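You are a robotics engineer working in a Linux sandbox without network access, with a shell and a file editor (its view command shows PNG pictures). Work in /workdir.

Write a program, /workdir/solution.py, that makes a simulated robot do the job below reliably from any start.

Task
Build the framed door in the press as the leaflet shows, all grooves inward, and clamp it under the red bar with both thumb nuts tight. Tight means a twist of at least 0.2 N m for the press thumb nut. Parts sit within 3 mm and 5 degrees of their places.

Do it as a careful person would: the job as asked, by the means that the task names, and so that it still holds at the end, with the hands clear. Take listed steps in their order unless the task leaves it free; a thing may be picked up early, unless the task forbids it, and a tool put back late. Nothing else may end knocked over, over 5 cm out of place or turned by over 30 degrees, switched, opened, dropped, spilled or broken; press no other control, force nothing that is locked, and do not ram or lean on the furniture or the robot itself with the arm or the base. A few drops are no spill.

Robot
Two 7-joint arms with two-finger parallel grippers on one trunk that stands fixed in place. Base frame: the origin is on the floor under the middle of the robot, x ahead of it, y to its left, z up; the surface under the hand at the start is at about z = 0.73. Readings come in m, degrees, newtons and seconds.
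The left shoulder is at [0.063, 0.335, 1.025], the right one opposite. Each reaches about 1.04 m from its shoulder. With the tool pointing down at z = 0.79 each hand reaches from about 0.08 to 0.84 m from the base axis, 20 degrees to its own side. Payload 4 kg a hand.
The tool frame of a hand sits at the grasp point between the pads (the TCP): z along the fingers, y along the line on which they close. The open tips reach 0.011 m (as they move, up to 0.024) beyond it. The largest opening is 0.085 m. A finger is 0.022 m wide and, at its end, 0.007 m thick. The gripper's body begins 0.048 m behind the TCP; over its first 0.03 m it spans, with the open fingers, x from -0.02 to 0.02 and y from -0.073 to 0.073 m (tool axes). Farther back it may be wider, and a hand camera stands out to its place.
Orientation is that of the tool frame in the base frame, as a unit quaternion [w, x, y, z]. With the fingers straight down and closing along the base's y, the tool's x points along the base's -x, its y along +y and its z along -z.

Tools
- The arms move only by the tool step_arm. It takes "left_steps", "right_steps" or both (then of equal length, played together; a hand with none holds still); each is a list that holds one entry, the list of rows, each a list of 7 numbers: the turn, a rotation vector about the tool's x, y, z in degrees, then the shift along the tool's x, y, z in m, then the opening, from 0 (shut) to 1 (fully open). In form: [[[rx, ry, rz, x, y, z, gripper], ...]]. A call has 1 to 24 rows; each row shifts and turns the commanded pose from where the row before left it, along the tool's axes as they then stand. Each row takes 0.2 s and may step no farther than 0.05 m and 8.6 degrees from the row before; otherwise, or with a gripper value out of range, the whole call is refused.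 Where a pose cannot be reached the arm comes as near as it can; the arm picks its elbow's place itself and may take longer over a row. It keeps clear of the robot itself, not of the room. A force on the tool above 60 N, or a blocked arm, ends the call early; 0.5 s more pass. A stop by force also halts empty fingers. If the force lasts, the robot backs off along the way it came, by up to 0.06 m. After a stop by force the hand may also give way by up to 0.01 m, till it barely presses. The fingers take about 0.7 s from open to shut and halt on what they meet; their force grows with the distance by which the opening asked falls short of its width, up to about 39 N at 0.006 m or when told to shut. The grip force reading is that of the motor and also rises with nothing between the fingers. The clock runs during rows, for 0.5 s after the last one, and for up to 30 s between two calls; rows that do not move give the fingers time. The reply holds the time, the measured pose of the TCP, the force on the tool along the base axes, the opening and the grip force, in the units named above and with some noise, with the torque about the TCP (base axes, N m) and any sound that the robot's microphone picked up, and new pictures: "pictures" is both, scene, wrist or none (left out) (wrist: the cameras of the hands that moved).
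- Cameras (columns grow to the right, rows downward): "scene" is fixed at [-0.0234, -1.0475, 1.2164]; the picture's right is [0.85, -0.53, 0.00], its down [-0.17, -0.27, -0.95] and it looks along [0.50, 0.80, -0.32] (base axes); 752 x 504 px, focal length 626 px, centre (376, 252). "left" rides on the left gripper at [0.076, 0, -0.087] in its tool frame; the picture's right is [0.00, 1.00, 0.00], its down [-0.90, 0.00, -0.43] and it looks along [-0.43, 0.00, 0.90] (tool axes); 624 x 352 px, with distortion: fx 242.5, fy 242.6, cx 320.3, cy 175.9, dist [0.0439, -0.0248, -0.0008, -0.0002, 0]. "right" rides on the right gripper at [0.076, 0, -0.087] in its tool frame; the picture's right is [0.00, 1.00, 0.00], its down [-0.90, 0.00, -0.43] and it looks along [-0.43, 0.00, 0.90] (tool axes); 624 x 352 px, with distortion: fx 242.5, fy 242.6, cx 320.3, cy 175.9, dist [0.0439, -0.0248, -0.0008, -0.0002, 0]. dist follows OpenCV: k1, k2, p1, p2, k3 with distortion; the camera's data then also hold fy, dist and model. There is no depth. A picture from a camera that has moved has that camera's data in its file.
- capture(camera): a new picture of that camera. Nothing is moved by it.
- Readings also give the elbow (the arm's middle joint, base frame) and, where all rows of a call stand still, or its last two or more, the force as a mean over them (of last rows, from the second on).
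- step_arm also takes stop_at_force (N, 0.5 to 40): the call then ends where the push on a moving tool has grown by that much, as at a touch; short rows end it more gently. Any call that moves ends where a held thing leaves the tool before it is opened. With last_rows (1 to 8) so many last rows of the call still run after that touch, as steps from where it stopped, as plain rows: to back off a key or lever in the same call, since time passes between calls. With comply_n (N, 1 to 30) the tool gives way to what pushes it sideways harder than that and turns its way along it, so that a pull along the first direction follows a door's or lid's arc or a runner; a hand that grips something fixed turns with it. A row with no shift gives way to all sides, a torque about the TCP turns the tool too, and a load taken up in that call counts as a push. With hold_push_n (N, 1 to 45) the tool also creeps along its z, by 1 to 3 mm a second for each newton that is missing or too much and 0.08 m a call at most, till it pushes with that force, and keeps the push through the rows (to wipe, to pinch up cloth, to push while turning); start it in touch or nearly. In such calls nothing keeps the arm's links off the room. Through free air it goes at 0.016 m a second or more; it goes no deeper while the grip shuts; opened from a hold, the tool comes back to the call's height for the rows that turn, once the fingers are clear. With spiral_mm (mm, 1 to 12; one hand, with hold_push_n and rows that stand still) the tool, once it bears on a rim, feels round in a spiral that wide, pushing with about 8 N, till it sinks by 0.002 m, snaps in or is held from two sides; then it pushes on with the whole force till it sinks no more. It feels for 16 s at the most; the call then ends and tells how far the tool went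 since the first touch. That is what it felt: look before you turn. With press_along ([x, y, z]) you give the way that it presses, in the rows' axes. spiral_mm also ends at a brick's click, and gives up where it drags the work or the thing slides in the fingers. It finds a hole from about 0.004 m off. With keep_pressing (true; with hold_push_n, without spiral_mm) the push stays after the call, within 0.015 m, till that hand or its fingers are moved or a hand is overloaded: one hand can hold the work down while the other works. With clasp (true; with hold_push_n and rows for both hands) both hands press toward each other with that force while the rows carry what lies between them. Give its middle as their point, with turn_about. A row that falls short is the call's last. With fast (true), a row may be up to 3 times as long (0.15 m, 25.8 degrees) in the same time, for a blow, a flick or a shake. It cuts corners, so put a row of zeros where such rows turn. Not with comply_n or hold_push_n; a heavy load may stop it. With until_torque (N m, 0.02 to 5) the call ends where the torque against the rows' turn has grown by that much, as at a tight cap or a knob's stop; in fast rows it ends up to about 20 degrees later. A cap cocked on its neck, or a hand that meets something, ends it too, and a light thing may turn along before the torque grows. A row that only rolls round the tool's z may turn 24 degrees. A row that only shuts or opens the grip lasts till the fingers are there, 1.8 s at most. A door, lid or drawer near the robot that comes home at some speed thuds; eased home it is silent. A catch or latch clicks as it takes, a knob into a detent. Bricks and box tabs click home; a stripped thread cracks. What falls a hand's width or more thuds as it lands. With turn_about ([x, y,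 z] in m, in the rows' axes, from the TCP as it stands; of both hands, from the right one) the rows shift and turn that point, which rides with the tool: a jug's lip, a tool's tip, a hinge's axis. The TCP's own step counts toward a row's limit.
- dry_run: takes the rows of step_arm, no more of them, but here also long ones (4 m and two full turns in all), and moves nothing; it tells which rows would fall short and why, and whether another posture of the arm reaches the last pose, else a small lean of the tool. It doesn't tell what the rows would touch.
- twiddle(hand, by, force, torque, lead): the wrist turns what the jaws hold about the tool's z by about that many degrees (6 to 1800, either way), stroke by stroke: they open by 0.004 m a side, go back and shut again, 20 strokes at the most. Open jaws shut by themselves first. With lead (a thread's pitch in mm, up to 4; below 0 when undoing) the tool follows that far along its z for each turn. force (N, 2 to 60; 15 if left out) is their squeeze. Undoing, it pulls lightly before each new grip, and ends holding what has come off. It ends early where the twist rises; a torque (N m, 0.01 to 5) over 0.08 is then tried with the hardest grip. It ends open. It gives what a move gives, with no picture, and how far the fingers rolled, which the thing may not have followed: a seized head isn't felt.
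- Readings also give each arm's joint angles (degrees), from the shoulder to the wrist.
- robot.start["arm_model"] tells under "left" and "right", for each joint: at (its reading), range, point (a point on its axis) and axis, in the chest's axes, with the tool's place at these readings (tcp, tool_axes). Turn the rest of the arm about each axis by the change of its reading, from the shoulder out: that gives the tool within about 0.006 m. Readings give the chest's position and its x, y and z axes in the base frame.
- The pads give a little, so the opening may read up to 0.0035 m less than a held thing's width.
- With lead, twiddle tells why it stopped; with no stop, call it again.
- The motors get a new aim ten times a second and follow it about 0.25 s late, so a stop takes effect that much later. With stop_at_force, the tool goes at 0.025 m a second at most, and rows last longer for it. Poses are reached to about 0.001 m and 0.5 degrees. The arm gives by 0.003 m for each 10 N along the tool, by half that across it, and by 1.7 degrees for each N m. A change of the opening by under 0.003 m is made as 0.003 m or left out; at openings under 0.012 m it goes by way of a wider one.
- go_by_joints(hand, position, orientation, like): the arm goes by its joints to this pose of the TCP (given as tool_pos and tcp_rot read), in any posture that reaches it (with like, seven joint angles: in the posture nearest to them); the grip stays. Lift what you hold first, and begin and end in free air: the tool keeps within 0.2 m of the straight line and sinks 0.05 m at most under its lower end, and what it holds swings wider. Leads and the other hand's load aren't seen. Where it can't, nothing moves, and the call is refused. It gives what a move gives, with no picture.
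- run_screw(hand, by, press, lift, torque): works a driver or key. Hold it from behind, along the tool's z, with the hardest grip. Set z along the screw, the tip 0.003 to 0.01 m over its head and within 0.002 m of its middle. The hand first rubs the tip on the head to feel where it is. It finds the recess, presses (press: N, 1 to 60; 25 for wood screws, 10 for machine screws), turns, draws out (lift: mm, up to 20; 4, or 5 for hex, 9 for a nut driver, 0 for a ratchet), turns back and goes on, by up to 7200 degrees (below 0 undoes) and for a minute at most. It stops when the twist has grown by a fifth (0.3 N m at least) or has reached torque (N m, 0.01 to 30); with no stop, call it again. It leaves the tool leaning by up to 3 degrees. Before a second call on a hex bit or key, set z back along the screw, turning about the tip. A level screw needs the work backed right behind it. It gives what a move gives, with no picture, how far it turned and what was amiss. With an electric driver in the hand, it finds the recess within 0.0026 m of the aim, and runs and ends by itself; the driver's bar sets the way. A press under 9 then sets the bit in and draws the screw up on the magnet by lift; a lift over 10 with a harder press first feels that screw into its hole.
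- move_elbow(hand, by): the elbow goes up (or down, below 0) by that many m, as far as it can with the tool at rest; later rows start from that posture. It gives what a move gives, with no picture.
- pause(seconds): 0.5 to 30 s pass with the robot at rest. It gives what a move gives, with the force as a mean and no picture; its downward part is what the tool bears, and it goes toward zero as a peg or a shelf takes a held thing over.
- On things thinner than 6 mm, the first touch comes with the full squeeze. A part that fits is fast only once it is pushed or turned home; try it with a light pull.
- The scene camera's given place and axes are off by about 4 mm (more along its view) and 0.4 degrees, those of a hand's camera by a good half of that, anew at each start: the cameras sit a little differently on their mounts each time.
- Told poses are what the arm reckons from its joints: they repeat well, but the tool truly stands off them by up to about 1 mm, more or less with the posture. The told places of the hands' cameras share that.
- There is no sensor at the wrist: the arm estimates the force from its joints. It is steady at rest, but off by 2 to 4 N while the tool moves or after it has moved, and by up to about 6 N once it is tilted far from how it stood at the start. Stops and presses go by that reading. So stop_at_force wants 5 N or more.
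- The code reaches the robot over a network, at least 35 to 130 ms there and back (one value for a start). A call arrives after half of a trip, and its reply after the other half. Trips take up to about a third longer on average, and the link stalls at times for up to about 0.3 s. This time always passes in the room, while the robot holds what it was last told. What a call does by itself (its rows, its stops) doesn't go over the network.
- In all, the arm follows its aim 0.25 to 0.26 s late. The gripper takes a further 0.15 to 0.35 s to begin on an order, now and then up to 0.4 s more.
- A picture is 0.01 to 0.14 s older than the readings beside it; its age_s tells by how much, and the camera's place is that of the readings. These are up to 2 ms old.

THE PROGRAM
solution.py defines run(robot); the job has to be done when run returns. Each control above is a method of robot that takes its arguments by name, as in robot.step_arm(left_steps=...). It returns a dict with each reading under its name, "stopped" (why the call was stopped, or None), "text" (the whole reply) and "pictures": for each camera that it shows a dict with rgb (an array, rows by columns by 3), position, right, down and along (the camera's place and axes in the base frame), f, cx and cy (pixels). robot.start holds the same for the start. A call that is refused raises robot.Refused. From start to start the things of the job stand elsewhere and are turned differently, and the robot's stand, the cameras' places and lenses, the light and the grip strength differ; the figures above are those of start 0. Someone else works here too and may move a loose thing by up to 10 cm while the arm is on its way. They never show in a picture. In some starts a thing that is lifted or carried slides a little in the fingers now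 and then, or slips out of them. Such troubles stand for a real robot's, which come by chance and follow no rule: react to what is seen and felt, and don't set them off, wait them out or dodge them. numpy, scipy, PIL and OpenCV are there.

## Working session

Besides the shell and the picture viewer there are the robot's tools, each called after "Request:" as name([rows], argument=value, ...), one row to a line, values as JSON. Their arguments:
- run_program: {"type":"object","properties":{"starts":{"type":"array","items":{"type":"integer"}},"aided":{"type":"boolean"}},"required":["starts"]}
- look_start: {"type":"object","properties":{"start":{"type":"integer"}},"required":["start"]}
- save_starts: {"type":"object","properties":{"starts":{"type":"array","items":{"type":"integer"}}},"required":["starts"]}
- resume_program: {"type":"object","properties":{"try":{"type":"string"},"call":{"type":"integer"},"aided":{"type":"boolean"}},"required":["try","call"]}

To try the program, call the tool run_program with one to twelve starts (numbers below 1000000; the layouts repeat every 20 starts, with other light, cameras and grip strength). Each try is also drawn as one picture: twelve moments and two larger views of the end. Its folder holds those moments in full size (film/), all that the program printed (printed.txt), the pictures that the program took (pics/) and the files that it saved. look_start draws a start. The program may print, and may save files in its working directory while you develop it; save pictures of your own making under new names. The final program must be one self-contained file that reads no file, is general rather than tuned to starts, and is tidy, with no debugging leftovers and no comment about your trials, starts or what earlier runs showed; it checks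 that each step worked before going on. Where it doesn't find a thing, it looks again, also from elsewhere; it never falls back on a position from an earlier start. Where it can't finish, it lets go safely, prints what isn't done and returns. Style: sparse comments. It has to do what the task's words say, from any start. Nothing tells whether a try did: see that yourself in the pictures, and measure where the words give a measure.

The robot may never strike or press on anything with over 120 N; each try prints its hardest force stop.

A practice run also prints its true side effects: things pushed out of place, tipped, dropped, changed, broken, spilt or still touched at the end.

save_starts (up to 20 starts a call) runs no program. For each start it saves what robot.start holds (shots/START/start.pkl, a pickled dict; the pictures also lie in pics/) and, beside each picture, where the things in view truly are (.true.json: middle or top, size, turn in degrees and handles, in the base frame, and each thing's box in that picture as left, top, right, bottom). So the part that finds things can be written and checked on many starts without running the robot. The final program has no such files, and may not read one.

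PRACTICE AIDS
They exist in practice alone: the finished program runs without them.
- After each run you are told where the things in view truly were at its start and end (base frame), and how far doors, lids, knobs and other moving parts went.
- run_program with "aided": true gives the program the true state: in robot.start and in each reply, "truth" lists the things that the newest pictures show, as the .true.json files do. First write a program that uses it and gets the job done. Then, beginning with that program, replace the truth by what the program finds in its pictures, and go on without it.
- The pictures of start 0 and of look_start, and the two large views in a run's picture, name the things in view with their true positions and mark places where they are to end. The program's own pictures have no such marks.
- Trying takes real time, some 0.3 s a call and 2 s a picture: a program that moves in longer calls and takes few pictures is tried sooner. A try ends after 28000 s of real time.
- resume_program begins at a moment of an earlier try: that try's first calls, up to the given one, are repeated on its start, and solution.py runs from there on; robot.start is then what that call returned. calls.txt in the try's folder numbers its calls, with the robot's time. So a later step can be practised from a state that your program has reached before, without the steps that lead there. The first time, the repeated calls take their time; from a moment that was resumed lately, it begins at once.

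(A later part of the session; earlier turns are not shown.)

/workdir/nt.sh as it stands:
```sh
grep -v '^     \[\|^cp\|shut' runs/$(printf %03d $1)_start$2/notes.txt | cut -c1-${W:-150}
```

Request:
run_program(starts=[66,67,68,69,70,71,72,73,74,75,76,77])

```text
start 66: the program ran to its end; ended at 1666 s after 587 calls; force stops 0; side effects: none; picture: runs/024_start66/film.png
truly, at the start (base frame, m): door stile middle [0.401, 0.123, 0.752], turned -92.0 degrees; door stile middle [0.391, -0.292, 0.752], turned -94.0 degrees; door rail middle [0.444, 0.364, 0.78], turned -6.0 degrees; door rail middle [0.408, 0.439, 0.78], turned -126.0 degrees; loose tenon middle [0.515, 0.351, 0.755], turned -92.0 degrees; loose tenon middle [0.513, 0.299, 0.755], turned -92.0 degrees; loose tenon middle [0.512, 0.247, 0.755], turned -92.0 degrees; loose tenon middle [0.51, 0.195, 0.755], turned -92.0 degrees; centre panel middle [0.583, -0.425, 0.793], turned -90.0 degrees; clamp bar middle [0.475, -0.095, 0.741], turned -85.0 degrees; press thumb nut middle [0.511, -0.347, 0.739], turned 91.0 degrees; press thumb nut middle [0.697, -0.365, 0.739], turned 140.0 degrees
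truly, at the end (base frame, m): door stile middle [0.583, -0.08, 0.77], turned 90.0 degrees; door stile middle [0.583, -0.08, 0.915], turned 90.0 degrees; door rail middle [0.583, -0.207, 0.843], turned 90.0 degrees; door rail middle [0.583, 0.048, 0.843], turned -90.0 degrees; centre panel middle [0.583, -0.079, 0.842], turned 90.0 degrees; clamp bar middle [0.582, -0.08, 0.949], turned 90.0 degrees; press thumb nut middle [0.583, -0.258, 0.969], turned -15.0 degrees; press thumb nut middle [0.583, 0.098, 0.969], turned 90.0 degrees
the nut slipped out of the fingers
The door is built and clamped.

start 67: the program ran to its end; ended at 1113 s after 417 calls; force stops 0; side effects: none; picture: runs/024_start67/film.png
truly, at the start (base frame, m): door stile middle [0.395, 0.045, 0.752], turned -84.0 degrees; door stile middle [0.411, -0.349, 0.752], turned -83.0 degrees; door rail middle [0.455, 0.259, 0.78], turned 135.0 degrees; door rail middle [0.584, 0.396, 0.78], turned 91.0 degrees; loose tenon middle [0.548, 0.288, 0.755], turned -99.0 degrees; loose tenon middle [0.54, 0.237, 0.755], turned -99.0 degrees; loose tenon middle [0.532, 0.185, 0.755], turned -99.0 degrees; loose tenon middle [0.524, 0.134, 0.755], turned -99.0 degrees; centre panel middle [0.674, -0.471, 0.793], turned -96.0 degrees; clamp bar middle [0.491, -0.115, 0.741], turned -88.0 degrees; press thumb nut middle [0.559, -0.377, 0.739], turned 141.0 degrees; press thumb nut middle [0.506, -0.448, 0.739], turned 71.0 degrees; rail holder middle [0.56, 0.207, 0.739], turned -99.0 degrees; leaflet middle [0.717, 0.255, 0.875], turned -86.0 degrees
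truly, at the end (base frame, m): door stile middle [0.583, -0.13, 0.77], turned -90.0 degrees; door stile middle [0.583, -0.129, 0.915], turned -90.0 degrees; door rail middle [0.583, -0.002, 0.843], turned -90.0 degrees; door rail middle [0.583, -0.257, 0.843], turned 90.0 degrees; centre panel middle [0.583, -0.129, 0.842], turned -90.0 degrees; clamp bar middle [0.583, -0.129, 0.949], turned -90.0 degrees; press thumb nut middle [0.583, 0.048, 0.969], turned -86.0 degrees; press thumb nut middle [0.583, -0.308, 0.969], turned 147.0 degrees; clamp peg middle [0.291, 0.687, 0.76], turned -90.0 degrees; soft-close damper middle [0.38, 0.7, 0.74], turned -90.0 degrees
The door is built and clamped.

start 68: the program ran to its end; ended at 1680 s after 463 calls; force stops 0; side effects: none; picture: runs/024_start68/film.png
truly, at the start (base frame, m): door stile middle [0.334, 0.164, 0.752], turned -92.0 degrees; door stile middle [0.368, -0.302, 0.752], turned -91.0 degrees; door rail middle [0.472, 0.124, 0.78], turned 16.0 degrees; door rail middle [0.416, 0.186, 0.78], turned 176.0 degrees; loose tenon middle [0.488, 0.3, 0.755], turned -80.0 degrees; loose tenon middle [0.496, 0.248, 0.755], turned -80.0 degrees; loose tenon middle [0.505, 0.197, 0.755], turned -80.0 degrees; loose tenon middle [0.513, 0.146, 0.755], turned -80.0 degrees; centre panel middle [0.629, -0.504, 0.793], turned -52.0 degrees; clamp bar middle [0.43, -0.202, 0.741], turned -95.0 degrees; press thumb nut middle [0.608, -0.378, 0.739], turned -138.0 degrees; press thumb nut middle [0.322, -0.215, 0.739], turned 13.0 degrees; leaflet middle [0.672, 0.265, 0.875], turned -90.0 degrees; rail holder middle [0.524, 0.227, 0.739], turned -80.0 degrees
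truly, at the end (base frame, m): door stile middle [0.533, -0.13, 0.77], turned 90.0 degrees; door stile middle [0.533, -0.13, 0.916], turned 90.0 degrees; door rail middle [0.533, -0.003, 0.843], turned -90.0 degrees; door rail middle [0.533, -0.258, 0.843], turned 90.0 degrees; centre panel middle [0.533, -0.13, 0.842], turned 90.0 degrees; clamp bar middle [0.533, -0.131, 0.949], turned 90.0 degrees; press thumb nut middle [0.533, -0.308, 0.969], turned 95.0 degrees; press thumb nut middle [0.533, 0.048, 0.969], turned 111.0 degrees
the nut turns without getting tight
The door is built and clamped.

start 69: the program ran to its end; ended at 1908 s after 607 calls; force stops 0; side effects: none; picture: runs/024_start69/film.png
truly, at the start (base frame, m): door stile middle [0.429, 0.019, 0.752], turned -90.0 degrees; door stile middle [0.455, -0.311, 0.752], turned -96.0 degrees; door rail middle [0.643, 0.237, 0.78], turned 37.0 degrees; door rail middle [0.662, 0.095, 0.78], turned -148.0 degrees; loose tenon middle [0.519, 0.273, 0.755], turned -93.0 degrees; loose tenon middle [0.516, 0.221, 0.755], turned -93.0 degrees; loose tenon middle [0.513, 0.169, 0.755], turned -93.0 degrees; loose tenon middle [0.511, 0.117, 0.755], turned -93.0 degrees; centre panel middle [0.611, -0.469, 0.793], turned -95.0 degrees; clamp bar middle [0.516, -0.16, 0.741], turned -88.0 degrees; press thumb nut middle [0.779, -0.544, 0.739], turned 97.0 degrees; press thumb nut middle [0.485, -0.528, 0.739], turned 28.0 degrees
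truly, at the end (base frame, m): door stile middle [0.633, -0.13, 0.77], turned 90.0 degrees; door stile middle [0.633, -0.13, 0.915], turned -90.0 degrees; door rail middle [0.633, -0.258, 0.843], turned 90.0 degrees; door rail middle [0.633, -0.003, 0.843], turned -90.0 degrees; centre panel middle [0.633, -0.13, 0.842], turned 90.0 degrees; clamp bar middle [0.633, -0.131, 0.949], turned 90.0 degrees; press thumb nut middle [0.633, 0.048, 0.969], turned -71.0 degrees; press thumb nut middle [0.633, -0.308, 0.969], turned 26.0 degrees
the right nut does not go in
The door is built and clamped.

start 70: the program ran to its end; ended at 2163 s after 849 calls; force stops 0; side effects: none; picture: runs/024_start70/film.png
truly, at the start (base frame, m): door stile middle [0.439, 0.106, 0.752], turned -90.0 degrees; door stile middle [0.493, -0.218, 0.752], turned -90.0 degrees; door rail middle [0.521, 0.285, 0.78], turned -22.0 degrees; door rail middle [0.537, 0.423, 0.78], turned 20.0 degrees; loose tenon middle [0.608, 0.34, 0.755], turned -94.0 degrees; loose tenon middle [0.604, 0.288, 0.755], turned -94.0 degrees; loose tenon middle [0.6, 0.237, 0.755], turned -94.0 degrees; loose tenon middle [0.596, 0.185, 0.755], turned -94.0 degrees; centre panel middle [0.751, -0.384, 0.793], turned -105.0 degrees; clamp bar middle [0.542, -0.084, 0.741], turned -89.0 degrees; press thumb nut middle [0.759, -0.109, 0.739], turned 11.0 degrees; press thumb nut middle [0.483, -0.414, 0.739], turned -53.0 degrees
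truly, at the end (base frame, m): 
the nut slipped out of the fingers
no hand can bring the right nut
no hand can bring the right nut
no hand can bring the left nut
no hand can bring the left nut
no hand can bring the left nut
no hand can bring the left nut
no hand can bring the left nut
no hand can bring the left nut
Giving up: it was tried 6 times.
Not done: left nut, last tightening.

start 71: the program ran to its end; ended at 1500 s after 535 calls; force stops 0; side effects: none; picture: runs/024_start71/film.png
truly, at the start (base frame, m): door stile middle [0.446, -0.021, 0.752], turned 85.0 degrees; door stile middle [0.445, -0.338, 0.752], turned -94.0 degrees; door rail middle [0.492, 0.189, 0.78], turned 67.0 degrees; door rail middle [0.654, 0.302, 0.78], turned -98.0 degrees; loose tenon middle [0.569, 0.219, 0.755], turned -90.0 degrees; loose tenon middle [0.57, 0.167, 0.755], turned -90.0 degrees; loose tenon middle [0.57, 0.115, 0.755], turned -90.0 degrees; loose tenon middle [0.57, 0.063, 0.755], turned -90.0 degrees; centre panel middle [0.715, -0.537, 0.793], turned -52.0 degrees; clamp bar middle [0.526, -0.257, 0.741], turned -84.0 degrees; press thumb nut middle [0.537, -0.581, 0.739], turned 70.0 degrees; press thumb nut middle [0.611, -0.618, 0.739], turned -177.0 degrees
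truly, at the end (base frame, m): door stile middle [0.633, -0.18, 0.77], turned -90.0 degrees; door stile middle [0.634, -0.18, 0.915], turned 90.0 degrees; door rail middle [0.633, -0.307, 0.843], turned 90.0 degrees; door rail middle [0.633, -0.052, 0.843], turned -90.0 degrees; centre panel middle [0.633, -0.179, 0.842], turned -90.0 degrees; clamp bar middle [0.634, -0.18, 0.949], turned 90.0 degrees; press thumb nut middle [0.537, -0.581, 0.739], turned 70.0 degrees; press thumb nut middle [0.633, -0.358, 0.969], turned -80.0 degrees; clamp peg middle [0.341, 0.637, 0.76], turned -90.0 degrees; clamp peg middle [0.341, 0.733, 0.76], turned -90.0 degrees
no hand can bring the left nut
no hand can bring the left nut
no hand can bring the left nut
no hand can bring the left nut
no hand can bring the left nut
no hand can bring the left nut
Giving up: it was tried 6 times.
Not done: left nut, last tightening.

start 72: the program ran to its end; ended at 1763 s after 636 calls; force stops 0; side effects: none; picture: runs/024_start72/film.png
truly, at the start (base frame, m): door stile middle [0.303, -0.009, 0.752], turned -86.0 degrees; door stile middle [0.302, -0.388, 0.752], turned -83.0 degrees; door rail middle [0.512, 0.152, 0.78], turned -168.0 degrees; door rail middle [0.3, 0.191, 0.78], turned 76.0 degrees; loose tenon middle [0.414, 0.233, 0.755], turned -90.0 degrees; loose tenon middle [0.414, 0.181, 0.755], turned -90.0 degrees; loose tenon middle [0.414, 0.129, 0.755], turned -90.0 degrees; loose tenon middle [0.414, 0.077, 0.755], turned -90.0 degrees; centre panel middle [0.498, -0.574, 0.793], turned -103.0 degrees; clamp bar middle [0.366, -0.167, 0.741], turned -88.0 degrees; press thumb nut middle [0.588, -0.416, 0.739], turned 117.0 degrees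; press thumb nut middle [0.379, -0.541, 0.739], turned -52.0 degrees; leaflet middle [0.621, 0.215, 0.875], turned -90.0 degrees; rail holder middle [0.438, 0.155, 0.739], turned -90.0 degrees
truly, at the end (base frame, m): door stile middle [0.483, -0.179, 0.77], turned -90.0 degrees; door stile middle [0.484, -0.18, 0.915], turned 90.0 degrees; door rail middle [0.483, -0.307, 0.843], turned 90.0 degrees; door rail middle [0.483, -0.052, 0.843], turned -90.0 degrees; centre panel middle [0.483, -0.179, 0.842], turned 90.0 degrees; clamp bar middle [0.483, -0.18, 0.949], turned 90.0 degrees; press thumb nut middle [0.483, -0.358, 0.969], turned -166.0 degrees; press thumb nut middle [0.483, -0.002, 0.969], turned 125.0 degrees; panel holder middle [0.497, -0.574, 0.742], turned -104.0 degrees
the lower stile slipped out of the fingers
the rail slipped out of the fingers
The door is built and clamped.

start 73: the program ran to its end; ended at 1229 s after 447 calls; force stops 0; side effects: none; picture: runs/024_start73/film.png
truly, at the start (base frame, m): door stile middle [0.423, 0.095, 0.752], turned -90.0 degrees; door stile middle [0.395, -0.24, 0.752], turned -85.0 degrees; door rail middle [0.477, 0.267, 0.78], turned -156.0 degrees; door rail middle [0.431, 0.376, 0.78], turned 158.0 degrees; loose tenon middle [0.547, 0.353, 0.755], turned -103.0 degrees; loose tenon middle [0.536, 0.303, 0.755], turned -103.0 degrees; loose tenon middle [0.525, 0.252, 0.755], turned -103.0 degrees; loose tenon middle [0.513, 0.201, 0.755], turned -103.0 degrees; centre panel middle [0.552, -0.45, 0.793], turned -88.0 degrees; clamp bar middle [0.498, -0.085, 0.741], turned -91.0 degrees; press thumb nut middle [0.476, -0.342, 0.739], turned 3.0 degrees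; press thumb nut middle [0.733, -0.386, 0.739], turned -59.0 degrees; leaflet middle [0.713, 0.301, 0.875], turned -89.0 degrees; rail holder middle [0.554, 0.272, 0.739], turned -103.0 degrees
truly, at the end (base frame, m): door stile middle [0.583, -0.08, 0.77], turned 90.0 degrees; door stile middle [0.583, -0.08, 0.915], turned 90.0 degrees; door rail middle [0.583, -0.207, 0.843], turned 90.0 degrees; door rail middle [0.583, 0.048, 0.843], turned -90.0 degrees; centre panel middle [0.583, -0.079, 0.842], turned 90.0 degrees; clamp bar middle [0.582, -0.081, 0.949], turned 90.0 degrees; press thumb nut middle [0.583, -0.258, 0.969], turned 59.0 degrees; press thumb nut middle [0.583, 0.098, 0.969], turned 117.0 degrees; panel holder middle [0.55, -0.45, 0.742], turned -88.0 degrees
The door is built and clamped.

start 74: the program ran to its end; ended at 1480 s after 553 calls; force stops 0; side effects: none; picture: runs/024_start74/film.png
truly, at the start (base frame, m): door stile middle [0.293, 0.06, 0.752], turned -83.0 degrees; door stile middle [0.286, -0.316, 0.752], turned -92.0 degrees; door rail middle [0.512, 0.322, 0.78], turned 46.0 degrees; door rail middle [0.308, 0.31, 0.78], turned 35.0 degrees; loose tenon middle [0.396, 0.313, 0.755], turned -86.0 degrees; loose tenon middle [0.4, 0.261, 0.755], turned -86.0 degrees; loose tenon middle [0.404, 0.21, 0.755], turned -86.0 degrees; loose tenon middle [0.408, 0.158, 0.755], turned -86.0 degrees; centre panel middle [0.538, -0.493, 0.793], turned -82.0 degrees; clamp bar middle [0.387, -0.09, 0.741], turned -88.0 degrees; press thumb nut middle [0.562, -0.112, 0.739], turned 59.0 degrees; press thumb nut middle [0.443, -0.392, 0.739], turned 52.0 degrees; leaflet middle [0.626, 0.262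, 0.875], turned -91.0 degrees; rail holder middle [0.426, 0.237, 0.739], turned -86.0 degrees
truly, at the end (base frame, m): door stile middle [0.483, -0.13, 0.77], turned 90.0 degrees; door stile middle [0.483, -0.13, 0.915], turned -90.0 degrees; door rail middle [0.483, -0.002, 0.843], turned -90.0 degrees; door rail middle [0.483, -0.257, 0.843], turned 90.0 degrees; centre panel middle [0.483, -0.129, 0.842], turned 90.0 degrees; clamp bar middle [0.483, -0.13, 0.949], turned -90.0 degrees; press thumb nut middle [0.483, -0.308, 0.969], turned -104.0 degrees; press thumb nut middle [0.483, 0.048, 0.969], turned -173.0 degrees; panel holder middle [0.537, -0.493, 0.742], turned -82.0 degrees
the rail slipped out of the fingers
the bar slipped out of the fingers
The door is built and clamped.

start 75: the program ran to its end; ended at 1159 s after 418 calls; force stops 0; side effects: none; picture: runs/024_start75/film.png
truly, at the start (base frame, m): door stile middle [0.283, 0.201, 0.752], turned 98.0 degrees; door stile middle [0.308, -0.255, 0.752], turned -90.0 degrees; door rail middle [0.364, 0.351, 0.78], turned 64.0 degrees; door rail middle [0.359, 0.225, 0.78], turned -53.0 degrees; loose tenon middle [0.429, 0.367, 0.755], turned -90.0 degrees; loose tenon middle [0.429, 0.315, 0.755], turned -90.0 degrees; loose tenon middle [0.428, 0.263, 0.755], turned -90.0 degrees; loose tenon middle [0.428, 0.211, 0.755], turned -90.0 degrees; centre panel middle [0.412, -0.44, 0.793], turned -67.0 degrees; clamp bar middle [0.357, -0.045, 0.741], turned -93.0 degrees; press thumb nut middle [0.268, -0.301, 0.739], turned 75.0 degrees; press thumb nut middle [0.587, -0.249, 0.739], turned -10.0 degrees; leaflet middle [0.622, 0.286, 0.875], turned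 -89.0 degrees; rail holder middle [0.453, 0.289, 0.739], turned -90.0 degrees
truly, at the end (base frame, m): door stile middle [0.483, -0.08, 0.77], turned -90.0 degrees; door stile middle [0.483, -0.081, 0.915], turned -90.0 degrees; door rail middle [0.483, 0.047, 0.843], turned -90.0 degrees; door rail middle [0.483, -0.208, 0.843], turned 90.0 degrees; centre panel middle [0.483, -0.081, 0.842], turned -90.0 degrees; clamp bar middle [0.483, -0.081, 0.949], turned 90.0 degrees; press thumb nut middle [0.483, 0.098, 0.969], turned -89.0 degrees; press thumb nut middle [0.483, -0.258, 0.969], turned -151.0 degrees; panel holder middle [0.411, -0.44, 0.742], turned -67.0 degrees; leaflet middle [0.622, 0.286, 0.875], turned -89.0 degrees
The door is built and clamped.

start 76: the program ran to its end; ended at 1663 s after 539 calls; force stops 0; side effects: none; picture: runs/024_start76/film.png
truly, at the start (base frame, m): door stile middle [0.311, 0.16, 0.752], turned -90.0 degrees; door stile middle [0.299, -0.202, 0.752], turned -93.0 degrees; door rail middle [0.323, 0.468, 0.78], turned 83.0 degrees; door rail middle [0.432, 0.478, 0.78], turned -130.0 degrees; loose tenon middle [0.388, 0.378, 0.755], turned -90.0 degrees; loose tenon middle [0.389, 0.326, 0.755], turned -90.0 degrees; loose tenon middle [0.389, 0.274, 0.755], turned -90.0 degrees; loose tenon middle [0.389, 0.222, 0.755], turned -90.0 degrees; centre panel middle [0.537, -0.371, 0.793], turned -88.0 degrees; clamp bar middle [0.368, -0.05, 0.741], turned -95.0 degrees; press thumb nut middle [0.349, -0.282, 0.739], turned 103.0 degrees; press thumb nut middle [0.363, -0.451, 0.739], turned -67.0 degrees; leaflet middle [0.608, 0.355, 0.875], turned -85.0 degrees
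truly, at the end (base frame, m): door stile middle [0.483, -0.03, 0.77], turned 90.0 degrees; door stile middle [0.484, -0.03, 0.915], turned 90.0 degrees; door rail middle [0.483, 0.097, 0.843], turned -90.0 degrees; door rail middle [0.483, -0.158, 0.843], turned 90.0 degrees; centre panel middle [0.483, -0.03, 0.842], turned 90.0 degrees; clamp bar middle [0.484, -0.03, 0.949], turned 90.0 degrees; press thumb nut middle [0.483, 0.148, 0.969], turned -180.0 degrees; press thumb nut middle [0.483, -0.208, 0.969], turned 26.0 degrees; leaflet middle [0.608, 0.355, 0.875], turned -85.0 degrees
the tenon slipped out of the fingers
The door is built and clamped.

start 77: the program ran to its end; ended at 1377 s after 497 calls; force stops 0; side effects: none; picture: runs/024_start77/film.png
truly, at the start (base frame, m): door stile middle [0.299, 0.157, 0.752], turned -92.0 degrees; door stile middle [0.286, -0.178, 0.752], turned -89.0 degrees; door rail middle [0.435, 0.508, 0.78], turned 31.0 degrees; door rail middle [0.346, 0.311, 0.78], turned 94.0 degrees; loose tenon middle [0.435, 0.399, 0.755], turned -92.0 degrees; loose tenon middle [0.433, 0.347, 0.755], turned -92.0 degrees; loose tenon middle [0.431, 0.295, 0.755], turned -92.0 degrees; loose tenon middle [0.429, 0.243, 0.755], turned -92.0 degrees; centre panel middle [0.397, -0.378, 0.793], turned -88.0 degrees; clamp bar middle [0.368, -0.008, 0.741], turned -94.0 degrees; press thumb nut middle [0.331, -0.34, 0.739], turned -92.0 degrees; press thumb nut middle [0.61, -0.219, 0.739], turned -12.0 degrees; leaflet middle [0.615, 0.306, 0.875], turned -86.0 degrees; rail holder middle [0.456, 0.321, 0.739], turned -92.0 degrees
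truly, at the end (base frame, m): door stile middle [0.483, -0.03, 0.77], turned 90.0 degrees; door stile middle [0.484, -0.031, 0.915], turned -90.0 degrees; door rail middle [0.483, -0.158, 0.843], turned 90.0 degrees; door rail middle [0.483, 0.097, 0.843], turned -90.0 degrees; centre panel middle [0.483, -0.03, 0.842], turned 90.0 degrees; clamp bar middle [0.483, -0.03, 0.949], turned -90.0 degrees; press thumb nut middle [0.483, 0.148, 0.969], turned -94.0 degrees; press thumb nut middle [0.483, -0.208, 0.969], turned -112.0 degrees; panel holder middle [0.397, -0.378, 0.742], turned -88.0 degrees; leaflet middle [0.615, 0.306, 0.875], turned -86.0 degrees
the nut has moved
The door is built and clamped.
```

```bash
cd /workdir && cp solution.py sol_024.py
f(){ W=$3 bash nt.sh 24 $1 | sed 's/np.float[0-9]*//g; s/np.int64//g; s/array//g' | grep -v 'unwind' | awk '/== red bar/{p=1} p' | sed -n "$2"; }
echo "## 70"; f 70 8,34p 140; echo "## 71"; f 71 8,30p 140
```

```text
## 70
427 lower bar r off[0.6 0.3 0 0.1 0 -0.1] gap30.1 F[-3.0 -2.0 4.0] 
431 checked bar r 62/64 210/241 v[0.5 0.2 0.6 0.6 0.1 -0.1]
== aside right nut right [ 7.6e-01 -1.1e-01  7.6e-01 -1.2e+02  1.5e+01] [  0.48  -0.     0.76 120.    15.  ] [0. 0. 1.] 2.62
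436 hover nut r d[-0.4 -0.8 0 0 0 0] 88/95
TROUBLE 442 the nut slipped out of the fingers
   stray nut None
472 survey missing ['nut']
   stray nut None
499 survey missing ['nut']
   stray nut None
526 survey missing ['nut']
TROUBLE 526 no hand can bring the right nut
   stray nut None
554 survey missing ['nut']
   stray nut None
581 survey missing ['nut']
   stray nut None
608 survey missing ['nut']
TROUBLE 608 no hand can bring the right nut
   stray nut (([0.433, 0.541, 0.961]), ([-0.94,  0.32, -0.13]), (0.0), (14), (1.0))
636 survey missing ['nut']
   stray nut (([ 0.483, -0.413,  0.738]), ([-0.02,  0.01,  1.  ]), (0.94), (467), (0.81))
663 survey missing []
== right nut right [90. -0.]
668 hover nut r d[1.3 -0.1 0.1 0 0 0] 84/89
   wide [1.4, 0.0, -1.4, 0.0, 0.0, 0.0] 0.76 0.75 0.362 0.362
679 measure nut r 42/53 45/62 v[0.8 0.4 -1.1 0 0.3 0]
## 71
== right nut right [-110.   -0.]
353 hover nut r d[0.5 0 0 0 0 0] 89/89
364 measure nut r 48/54 17/19 v[0.1 0 -0.3 0 -0.5 0]
367 lower nut r off[0.9 -0.8 8.0 0.1 -0.2 -0.1] gap25.2 F[0 2.0 1.0] row 7 
369 measure nut r 46/54 18/18 v[0.1 0.1 0 0 -1.0 0]
twiddle 780.0 None [23.3]
twiddle 730.0 None [20.6]
twiddle 711.0 None [20.1]
twiddle 601.0 None [21.4]
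twiddle 293.0 None [22.4]
twiddle 477.0 None [21.8]
twiddle 661.0 None [21.7]
twiddle 362.0 the twist at the wrist rose to the torque asked for [21.5]
391 checked nut r 82/87 97/109 v[0.2 -0.6 0.2 -0.2 -0.4 0]
TROUBLE 391 no hand can bring the left nut
421 survey missing []
TROUBLE 421 no hand can bring the left nut
449 survey missing []
TROUBLE 449 no hand can bring the left nut
477 survey missing []
TROUBLE 477 no hand can bring the left nut
505 survey missing []
TROUBLE 505 no hand can bring the left nut
```

```bash
cd /workdir && f(){ W=$3 bash nt.sh 24 $1 | sed 's/np.float[0-9]*//g; s/np.int64//g; s/array//g' | grep -v 'unwind' | awk '/== red bar/{p=1} p' | sed -n "$2"; }
echo "## 68"; f 68 8,45p 110; echo "## 69"; f 69 8,50p 110
```

```text
## 68
== right nut right [-130.    0.]
344 hover nut r d[0.2 -0.3 0.2 0 0 0] 84/89
354 measure nut r 56/66 20/21 v[0.1 -0.2 -0.1 0 -0.9 0]
357 lower nut r off[0.4 0.2 8.8 -0.2 -0.1 -0.1] gap25.8 F[1.0 0 2.0] row 8 
359 measure nut r 59/67 21/22 v[0 -0.1 0.1 0 -0.5 0]
twiddle 800.0 None [22.2]
twiddle 720.0 None [19.1]
twiddle 711.0 None [20.0]
twiddle 287.0 None [20.8]
twiddle 482.0 None [21.4]
twiddle 397.0 None [22.1]
twiddle 403.0 None [22.0]
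twiddle 590.0 None [20.1]
TROUBLE 378 the nut turns without getting tight
   stray nut (([ 0.533, -0.308,  0.968]), ([-0.01, -0.01,  1.  ]), (0.93), (579), 
407 survey missing []
twiddle 11.0 the twist at the wrist rose to the torque asked for [20.5]
416 checked nut r 83/89 99/108 v[-0.2 0 0.2 0.1 -0.1 0]
== left nut left [410.  -0.]
423 hover nut l d[-0.2 -0.3 0 0 0 0] 87/89
   wide [0.0, 0.0, 1.4, 0.0, 0.0, 0.0] 0.86 0.86 0.428 0.429
434 measure nut l 41/55 90/97 v[-0.1 0 1.1 0 -0.3 0]
437 lower nut l off[0.1 -1.2 7.7 0 0 -0.1] gap25.2 F[1.0 1.0 1.0] row 8 
439 measure nut l 47/55 94/97 v[0.1 -0.1 0.2 0 -0.3 0]
twiddle 990.0 None [23.7]
twiddle 710.0 None [19.5]
twiddle 475.0 the twist at the wrist rose to the torque asked for [20.6]
452 checked nut l 73/89 92/97 v[0.8 -0.7 0.4 -0.1 -0.7 0]
twiddle 677.0 None [19.6]
twiddle 123.0 the twist at the wrist rose to the torque asked for [21.7]
## 69
385 lower bar r off[0.8 -0.4 -0.2 0.2 -0.1 -0.2] gap30 F[0 -1.0 1.0] 
   wide [0.0, 0.0, 0.0, 0.0, 0.0, 0.0] 0.86 0.86 0.405 0.405
389 checked bar r 61/64 201/239 v[0.5 -0.4 -0.1 0.5 0 -0.2]
== right nut right [70.  0.]
394 hover nut r d[-0.1 -0.5 0.1 0 0 0] 89/89
   wide [0.0, 0.0, 0.0, 0.0, 0.0, 0.0] 0.65 0.65 0.394 0.394
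404 measure nut r 41/55 20/39 v[1.1 0.1 -1.4 0 0.1 0]
407 lower nut r off[0.1 0.3 17.1 0.6 -0.1 0] gap26.0 F[0 -1.0 0] row 5 
   wide [0.0, 0.0, 0.0, 0.0, 0.0, 0.0] 0.63 0.63 0.384 0.384
409 measure nut r 40/54 15/33 v[-0.2 0 0.2 0 -0.2 0]
   wide [0.0, 0.0, -1.4, 0.0, 0.0, 0.0] 0.62 0.66 0.394 0.397
412 measure nut r 40/54 16/37 v[-0.1 -0.1 -0.7 0 0.1 0]
415 lower nut r off[-0.1 -0.1 16.7 0.2 0 -0.1] gap26.0 F[1.0 -3.0 0] row 5 
   wide [0.0, 0.0, 0.0, 0.0, 0.0, 0.0] 0.62 0.62 0.383 0.383
417 measure nut r 42/55 13/33 v[-0.2 0 0.2 0 -0.2 0]
   wide [0.0, 0.0, 0.0, 0.0, 0.0, 0.0] 0.63 0.63 0.393 0.393
420 measure nut r 41/55 17/37 v[0.1 0 -0.5 0 0.2 0]
423 lower nut r off[-0.2 -1.1 16.9 0.5 0.3 -0.1] gap26.0 F[0 -4.0 0] row 5 
   wide [0.0, 0.0, 0.0, 0.0, 0.0, 0.0] 0.59 0.59 0.379 0.379
425 measure nut r 39/55 15/37 v[-0.1 0.1 0 0 -0.1 0]
   wide [0.0, 0.0, 0.0, 0.0, 0.0, 0.0] 0.61 0.61 0.399 0.399
428 measure nut r 41/56 16/37 v[0.2 -0.1 -0.7 0 0.5 0]
431 lower nut r off[0 1.1 16.8 0.4 0.1 0] gap26.0 F[0 -2.0 2.0] row 5 
   wide [0.0, 0.0, 0.0, 0.0, 0.0, 0.0] 0.61 0.61 0.381 0.381
433 measure nut r 45/56 9/33 v[-0.2 -0.1 0.1 0 0.2 0]
   wide [0.0, 0.0, 0.0, 0.0, 0.0, 0.0] 0.66 0.66 0.394 0.394
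436 measure nut r 45/57 17/37 v[0.3 0 -0.9 0 0.6 0]
439 lower nut r off[-1.2 -0.3 16.9 0 0.2 0] gap26.0 F[-1.0 -2.0 1.0] row 5 
   wide [0.0, 0.0, 0.0, 0.0, 0.0, 0.0] 0.61 0.61 0.386 0.386
441 measure nut r 44/57 11/33 v[-0.2 -0.2 0.2 0 0.2 0]
   wide [0.0, 0.0, 0.0, 0.0, 0.0, 0.0] 0.66 0.66 0.389 0.389
444 measure nut r 44/57 19/38 v[0.2 0.1 -0.8 0 0.3 0]
447 lower nut r off[0.9 0 16.9 0.4 0.1 0] gap26.0 F[-2.0 -4.0 0] row 5 
   wide [0.0, 0.0, 0.0, 0.0, 0.0, 0.0] 0.63 0.63 0.391 0.391
449 measure nut r 44/57 12/32 v[-0.5 -0.1 0.5 0 -0.4 0]
TROUBLE 450 the right nut does not go in
   wide [-1.4, 0.0, 1.4, 0.0, 2.6, 0.0] 0.72 0.71 0.41 0.415
460 measure nut r 35/57 73/92 v[-0.6 0 0.6 0 -0.1 0]
462 lower nut r off[-0.7 -1.0 0.3 -0.2 0.3 -0.1] gap26.0 F[-2.0 -2.0 0] row 8 
   stray nut (([ 0.484, -0.529,  0.739]), ([-0.03,  0.  ,  1.  ]), (0.95), (330), 
496 survey missing []
== right nut right [-110.   -0.]
499 hover nut r d[-0.9 0.3 0 0 0 0] 88/89
```

```bash
cd /workdir && ls && wc -l src/*.py solution.py
```

```text
before.txt
build.py
dev.py
dev0.py
e1.py
e2.py
ed.py
ex.py
fake.py
lg.py
mapd.py
nt.sh
o1.txt
o2.txt
p.out
par.sh
pics
press.pkl
runs
sheet.py
shots
sol_024.py
solution.py
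src
src_bak1
src_bak2
src_bak3
src_bak4
start0
sv.py
t1.py
t10.py
t11.py
t12.py
t13.py
t14.py
t15.py
t16.py
t17.py
t18.py
t19.py
t2.py
t20.py
t21.py
t22.py
t23.py
t24.py
t25.py
t26.py
t27.py
t28.py
t29.py
t3.py
t30.py
t31.py
t32.py
t33.py
t34.py
t35.py
t36.py
t37.py
t4.py
t5.py
t6.py
t7.py
t8.py
t9.py
tj.py
tr.py
ts.py
tt.py
v
x1.py
x2.py
x3.py
x4.py
x5.py
xlog.py
   109 src/a_base.py
    86 src/b1_shapes.py
   124 src/b2_parts.py
   173 src/c_view.py
   166 src/d_search.py
    98 src/d_stray.py
   168 src/e_space.py
   197 src/f_arm.py
   316 src/g_bench.py
   208 src/h_plan.py
    28 src/i_steps.py
   246 src/j_hands.py
   254 src/k_job.py
  2236 solution.py
  4409 total
```

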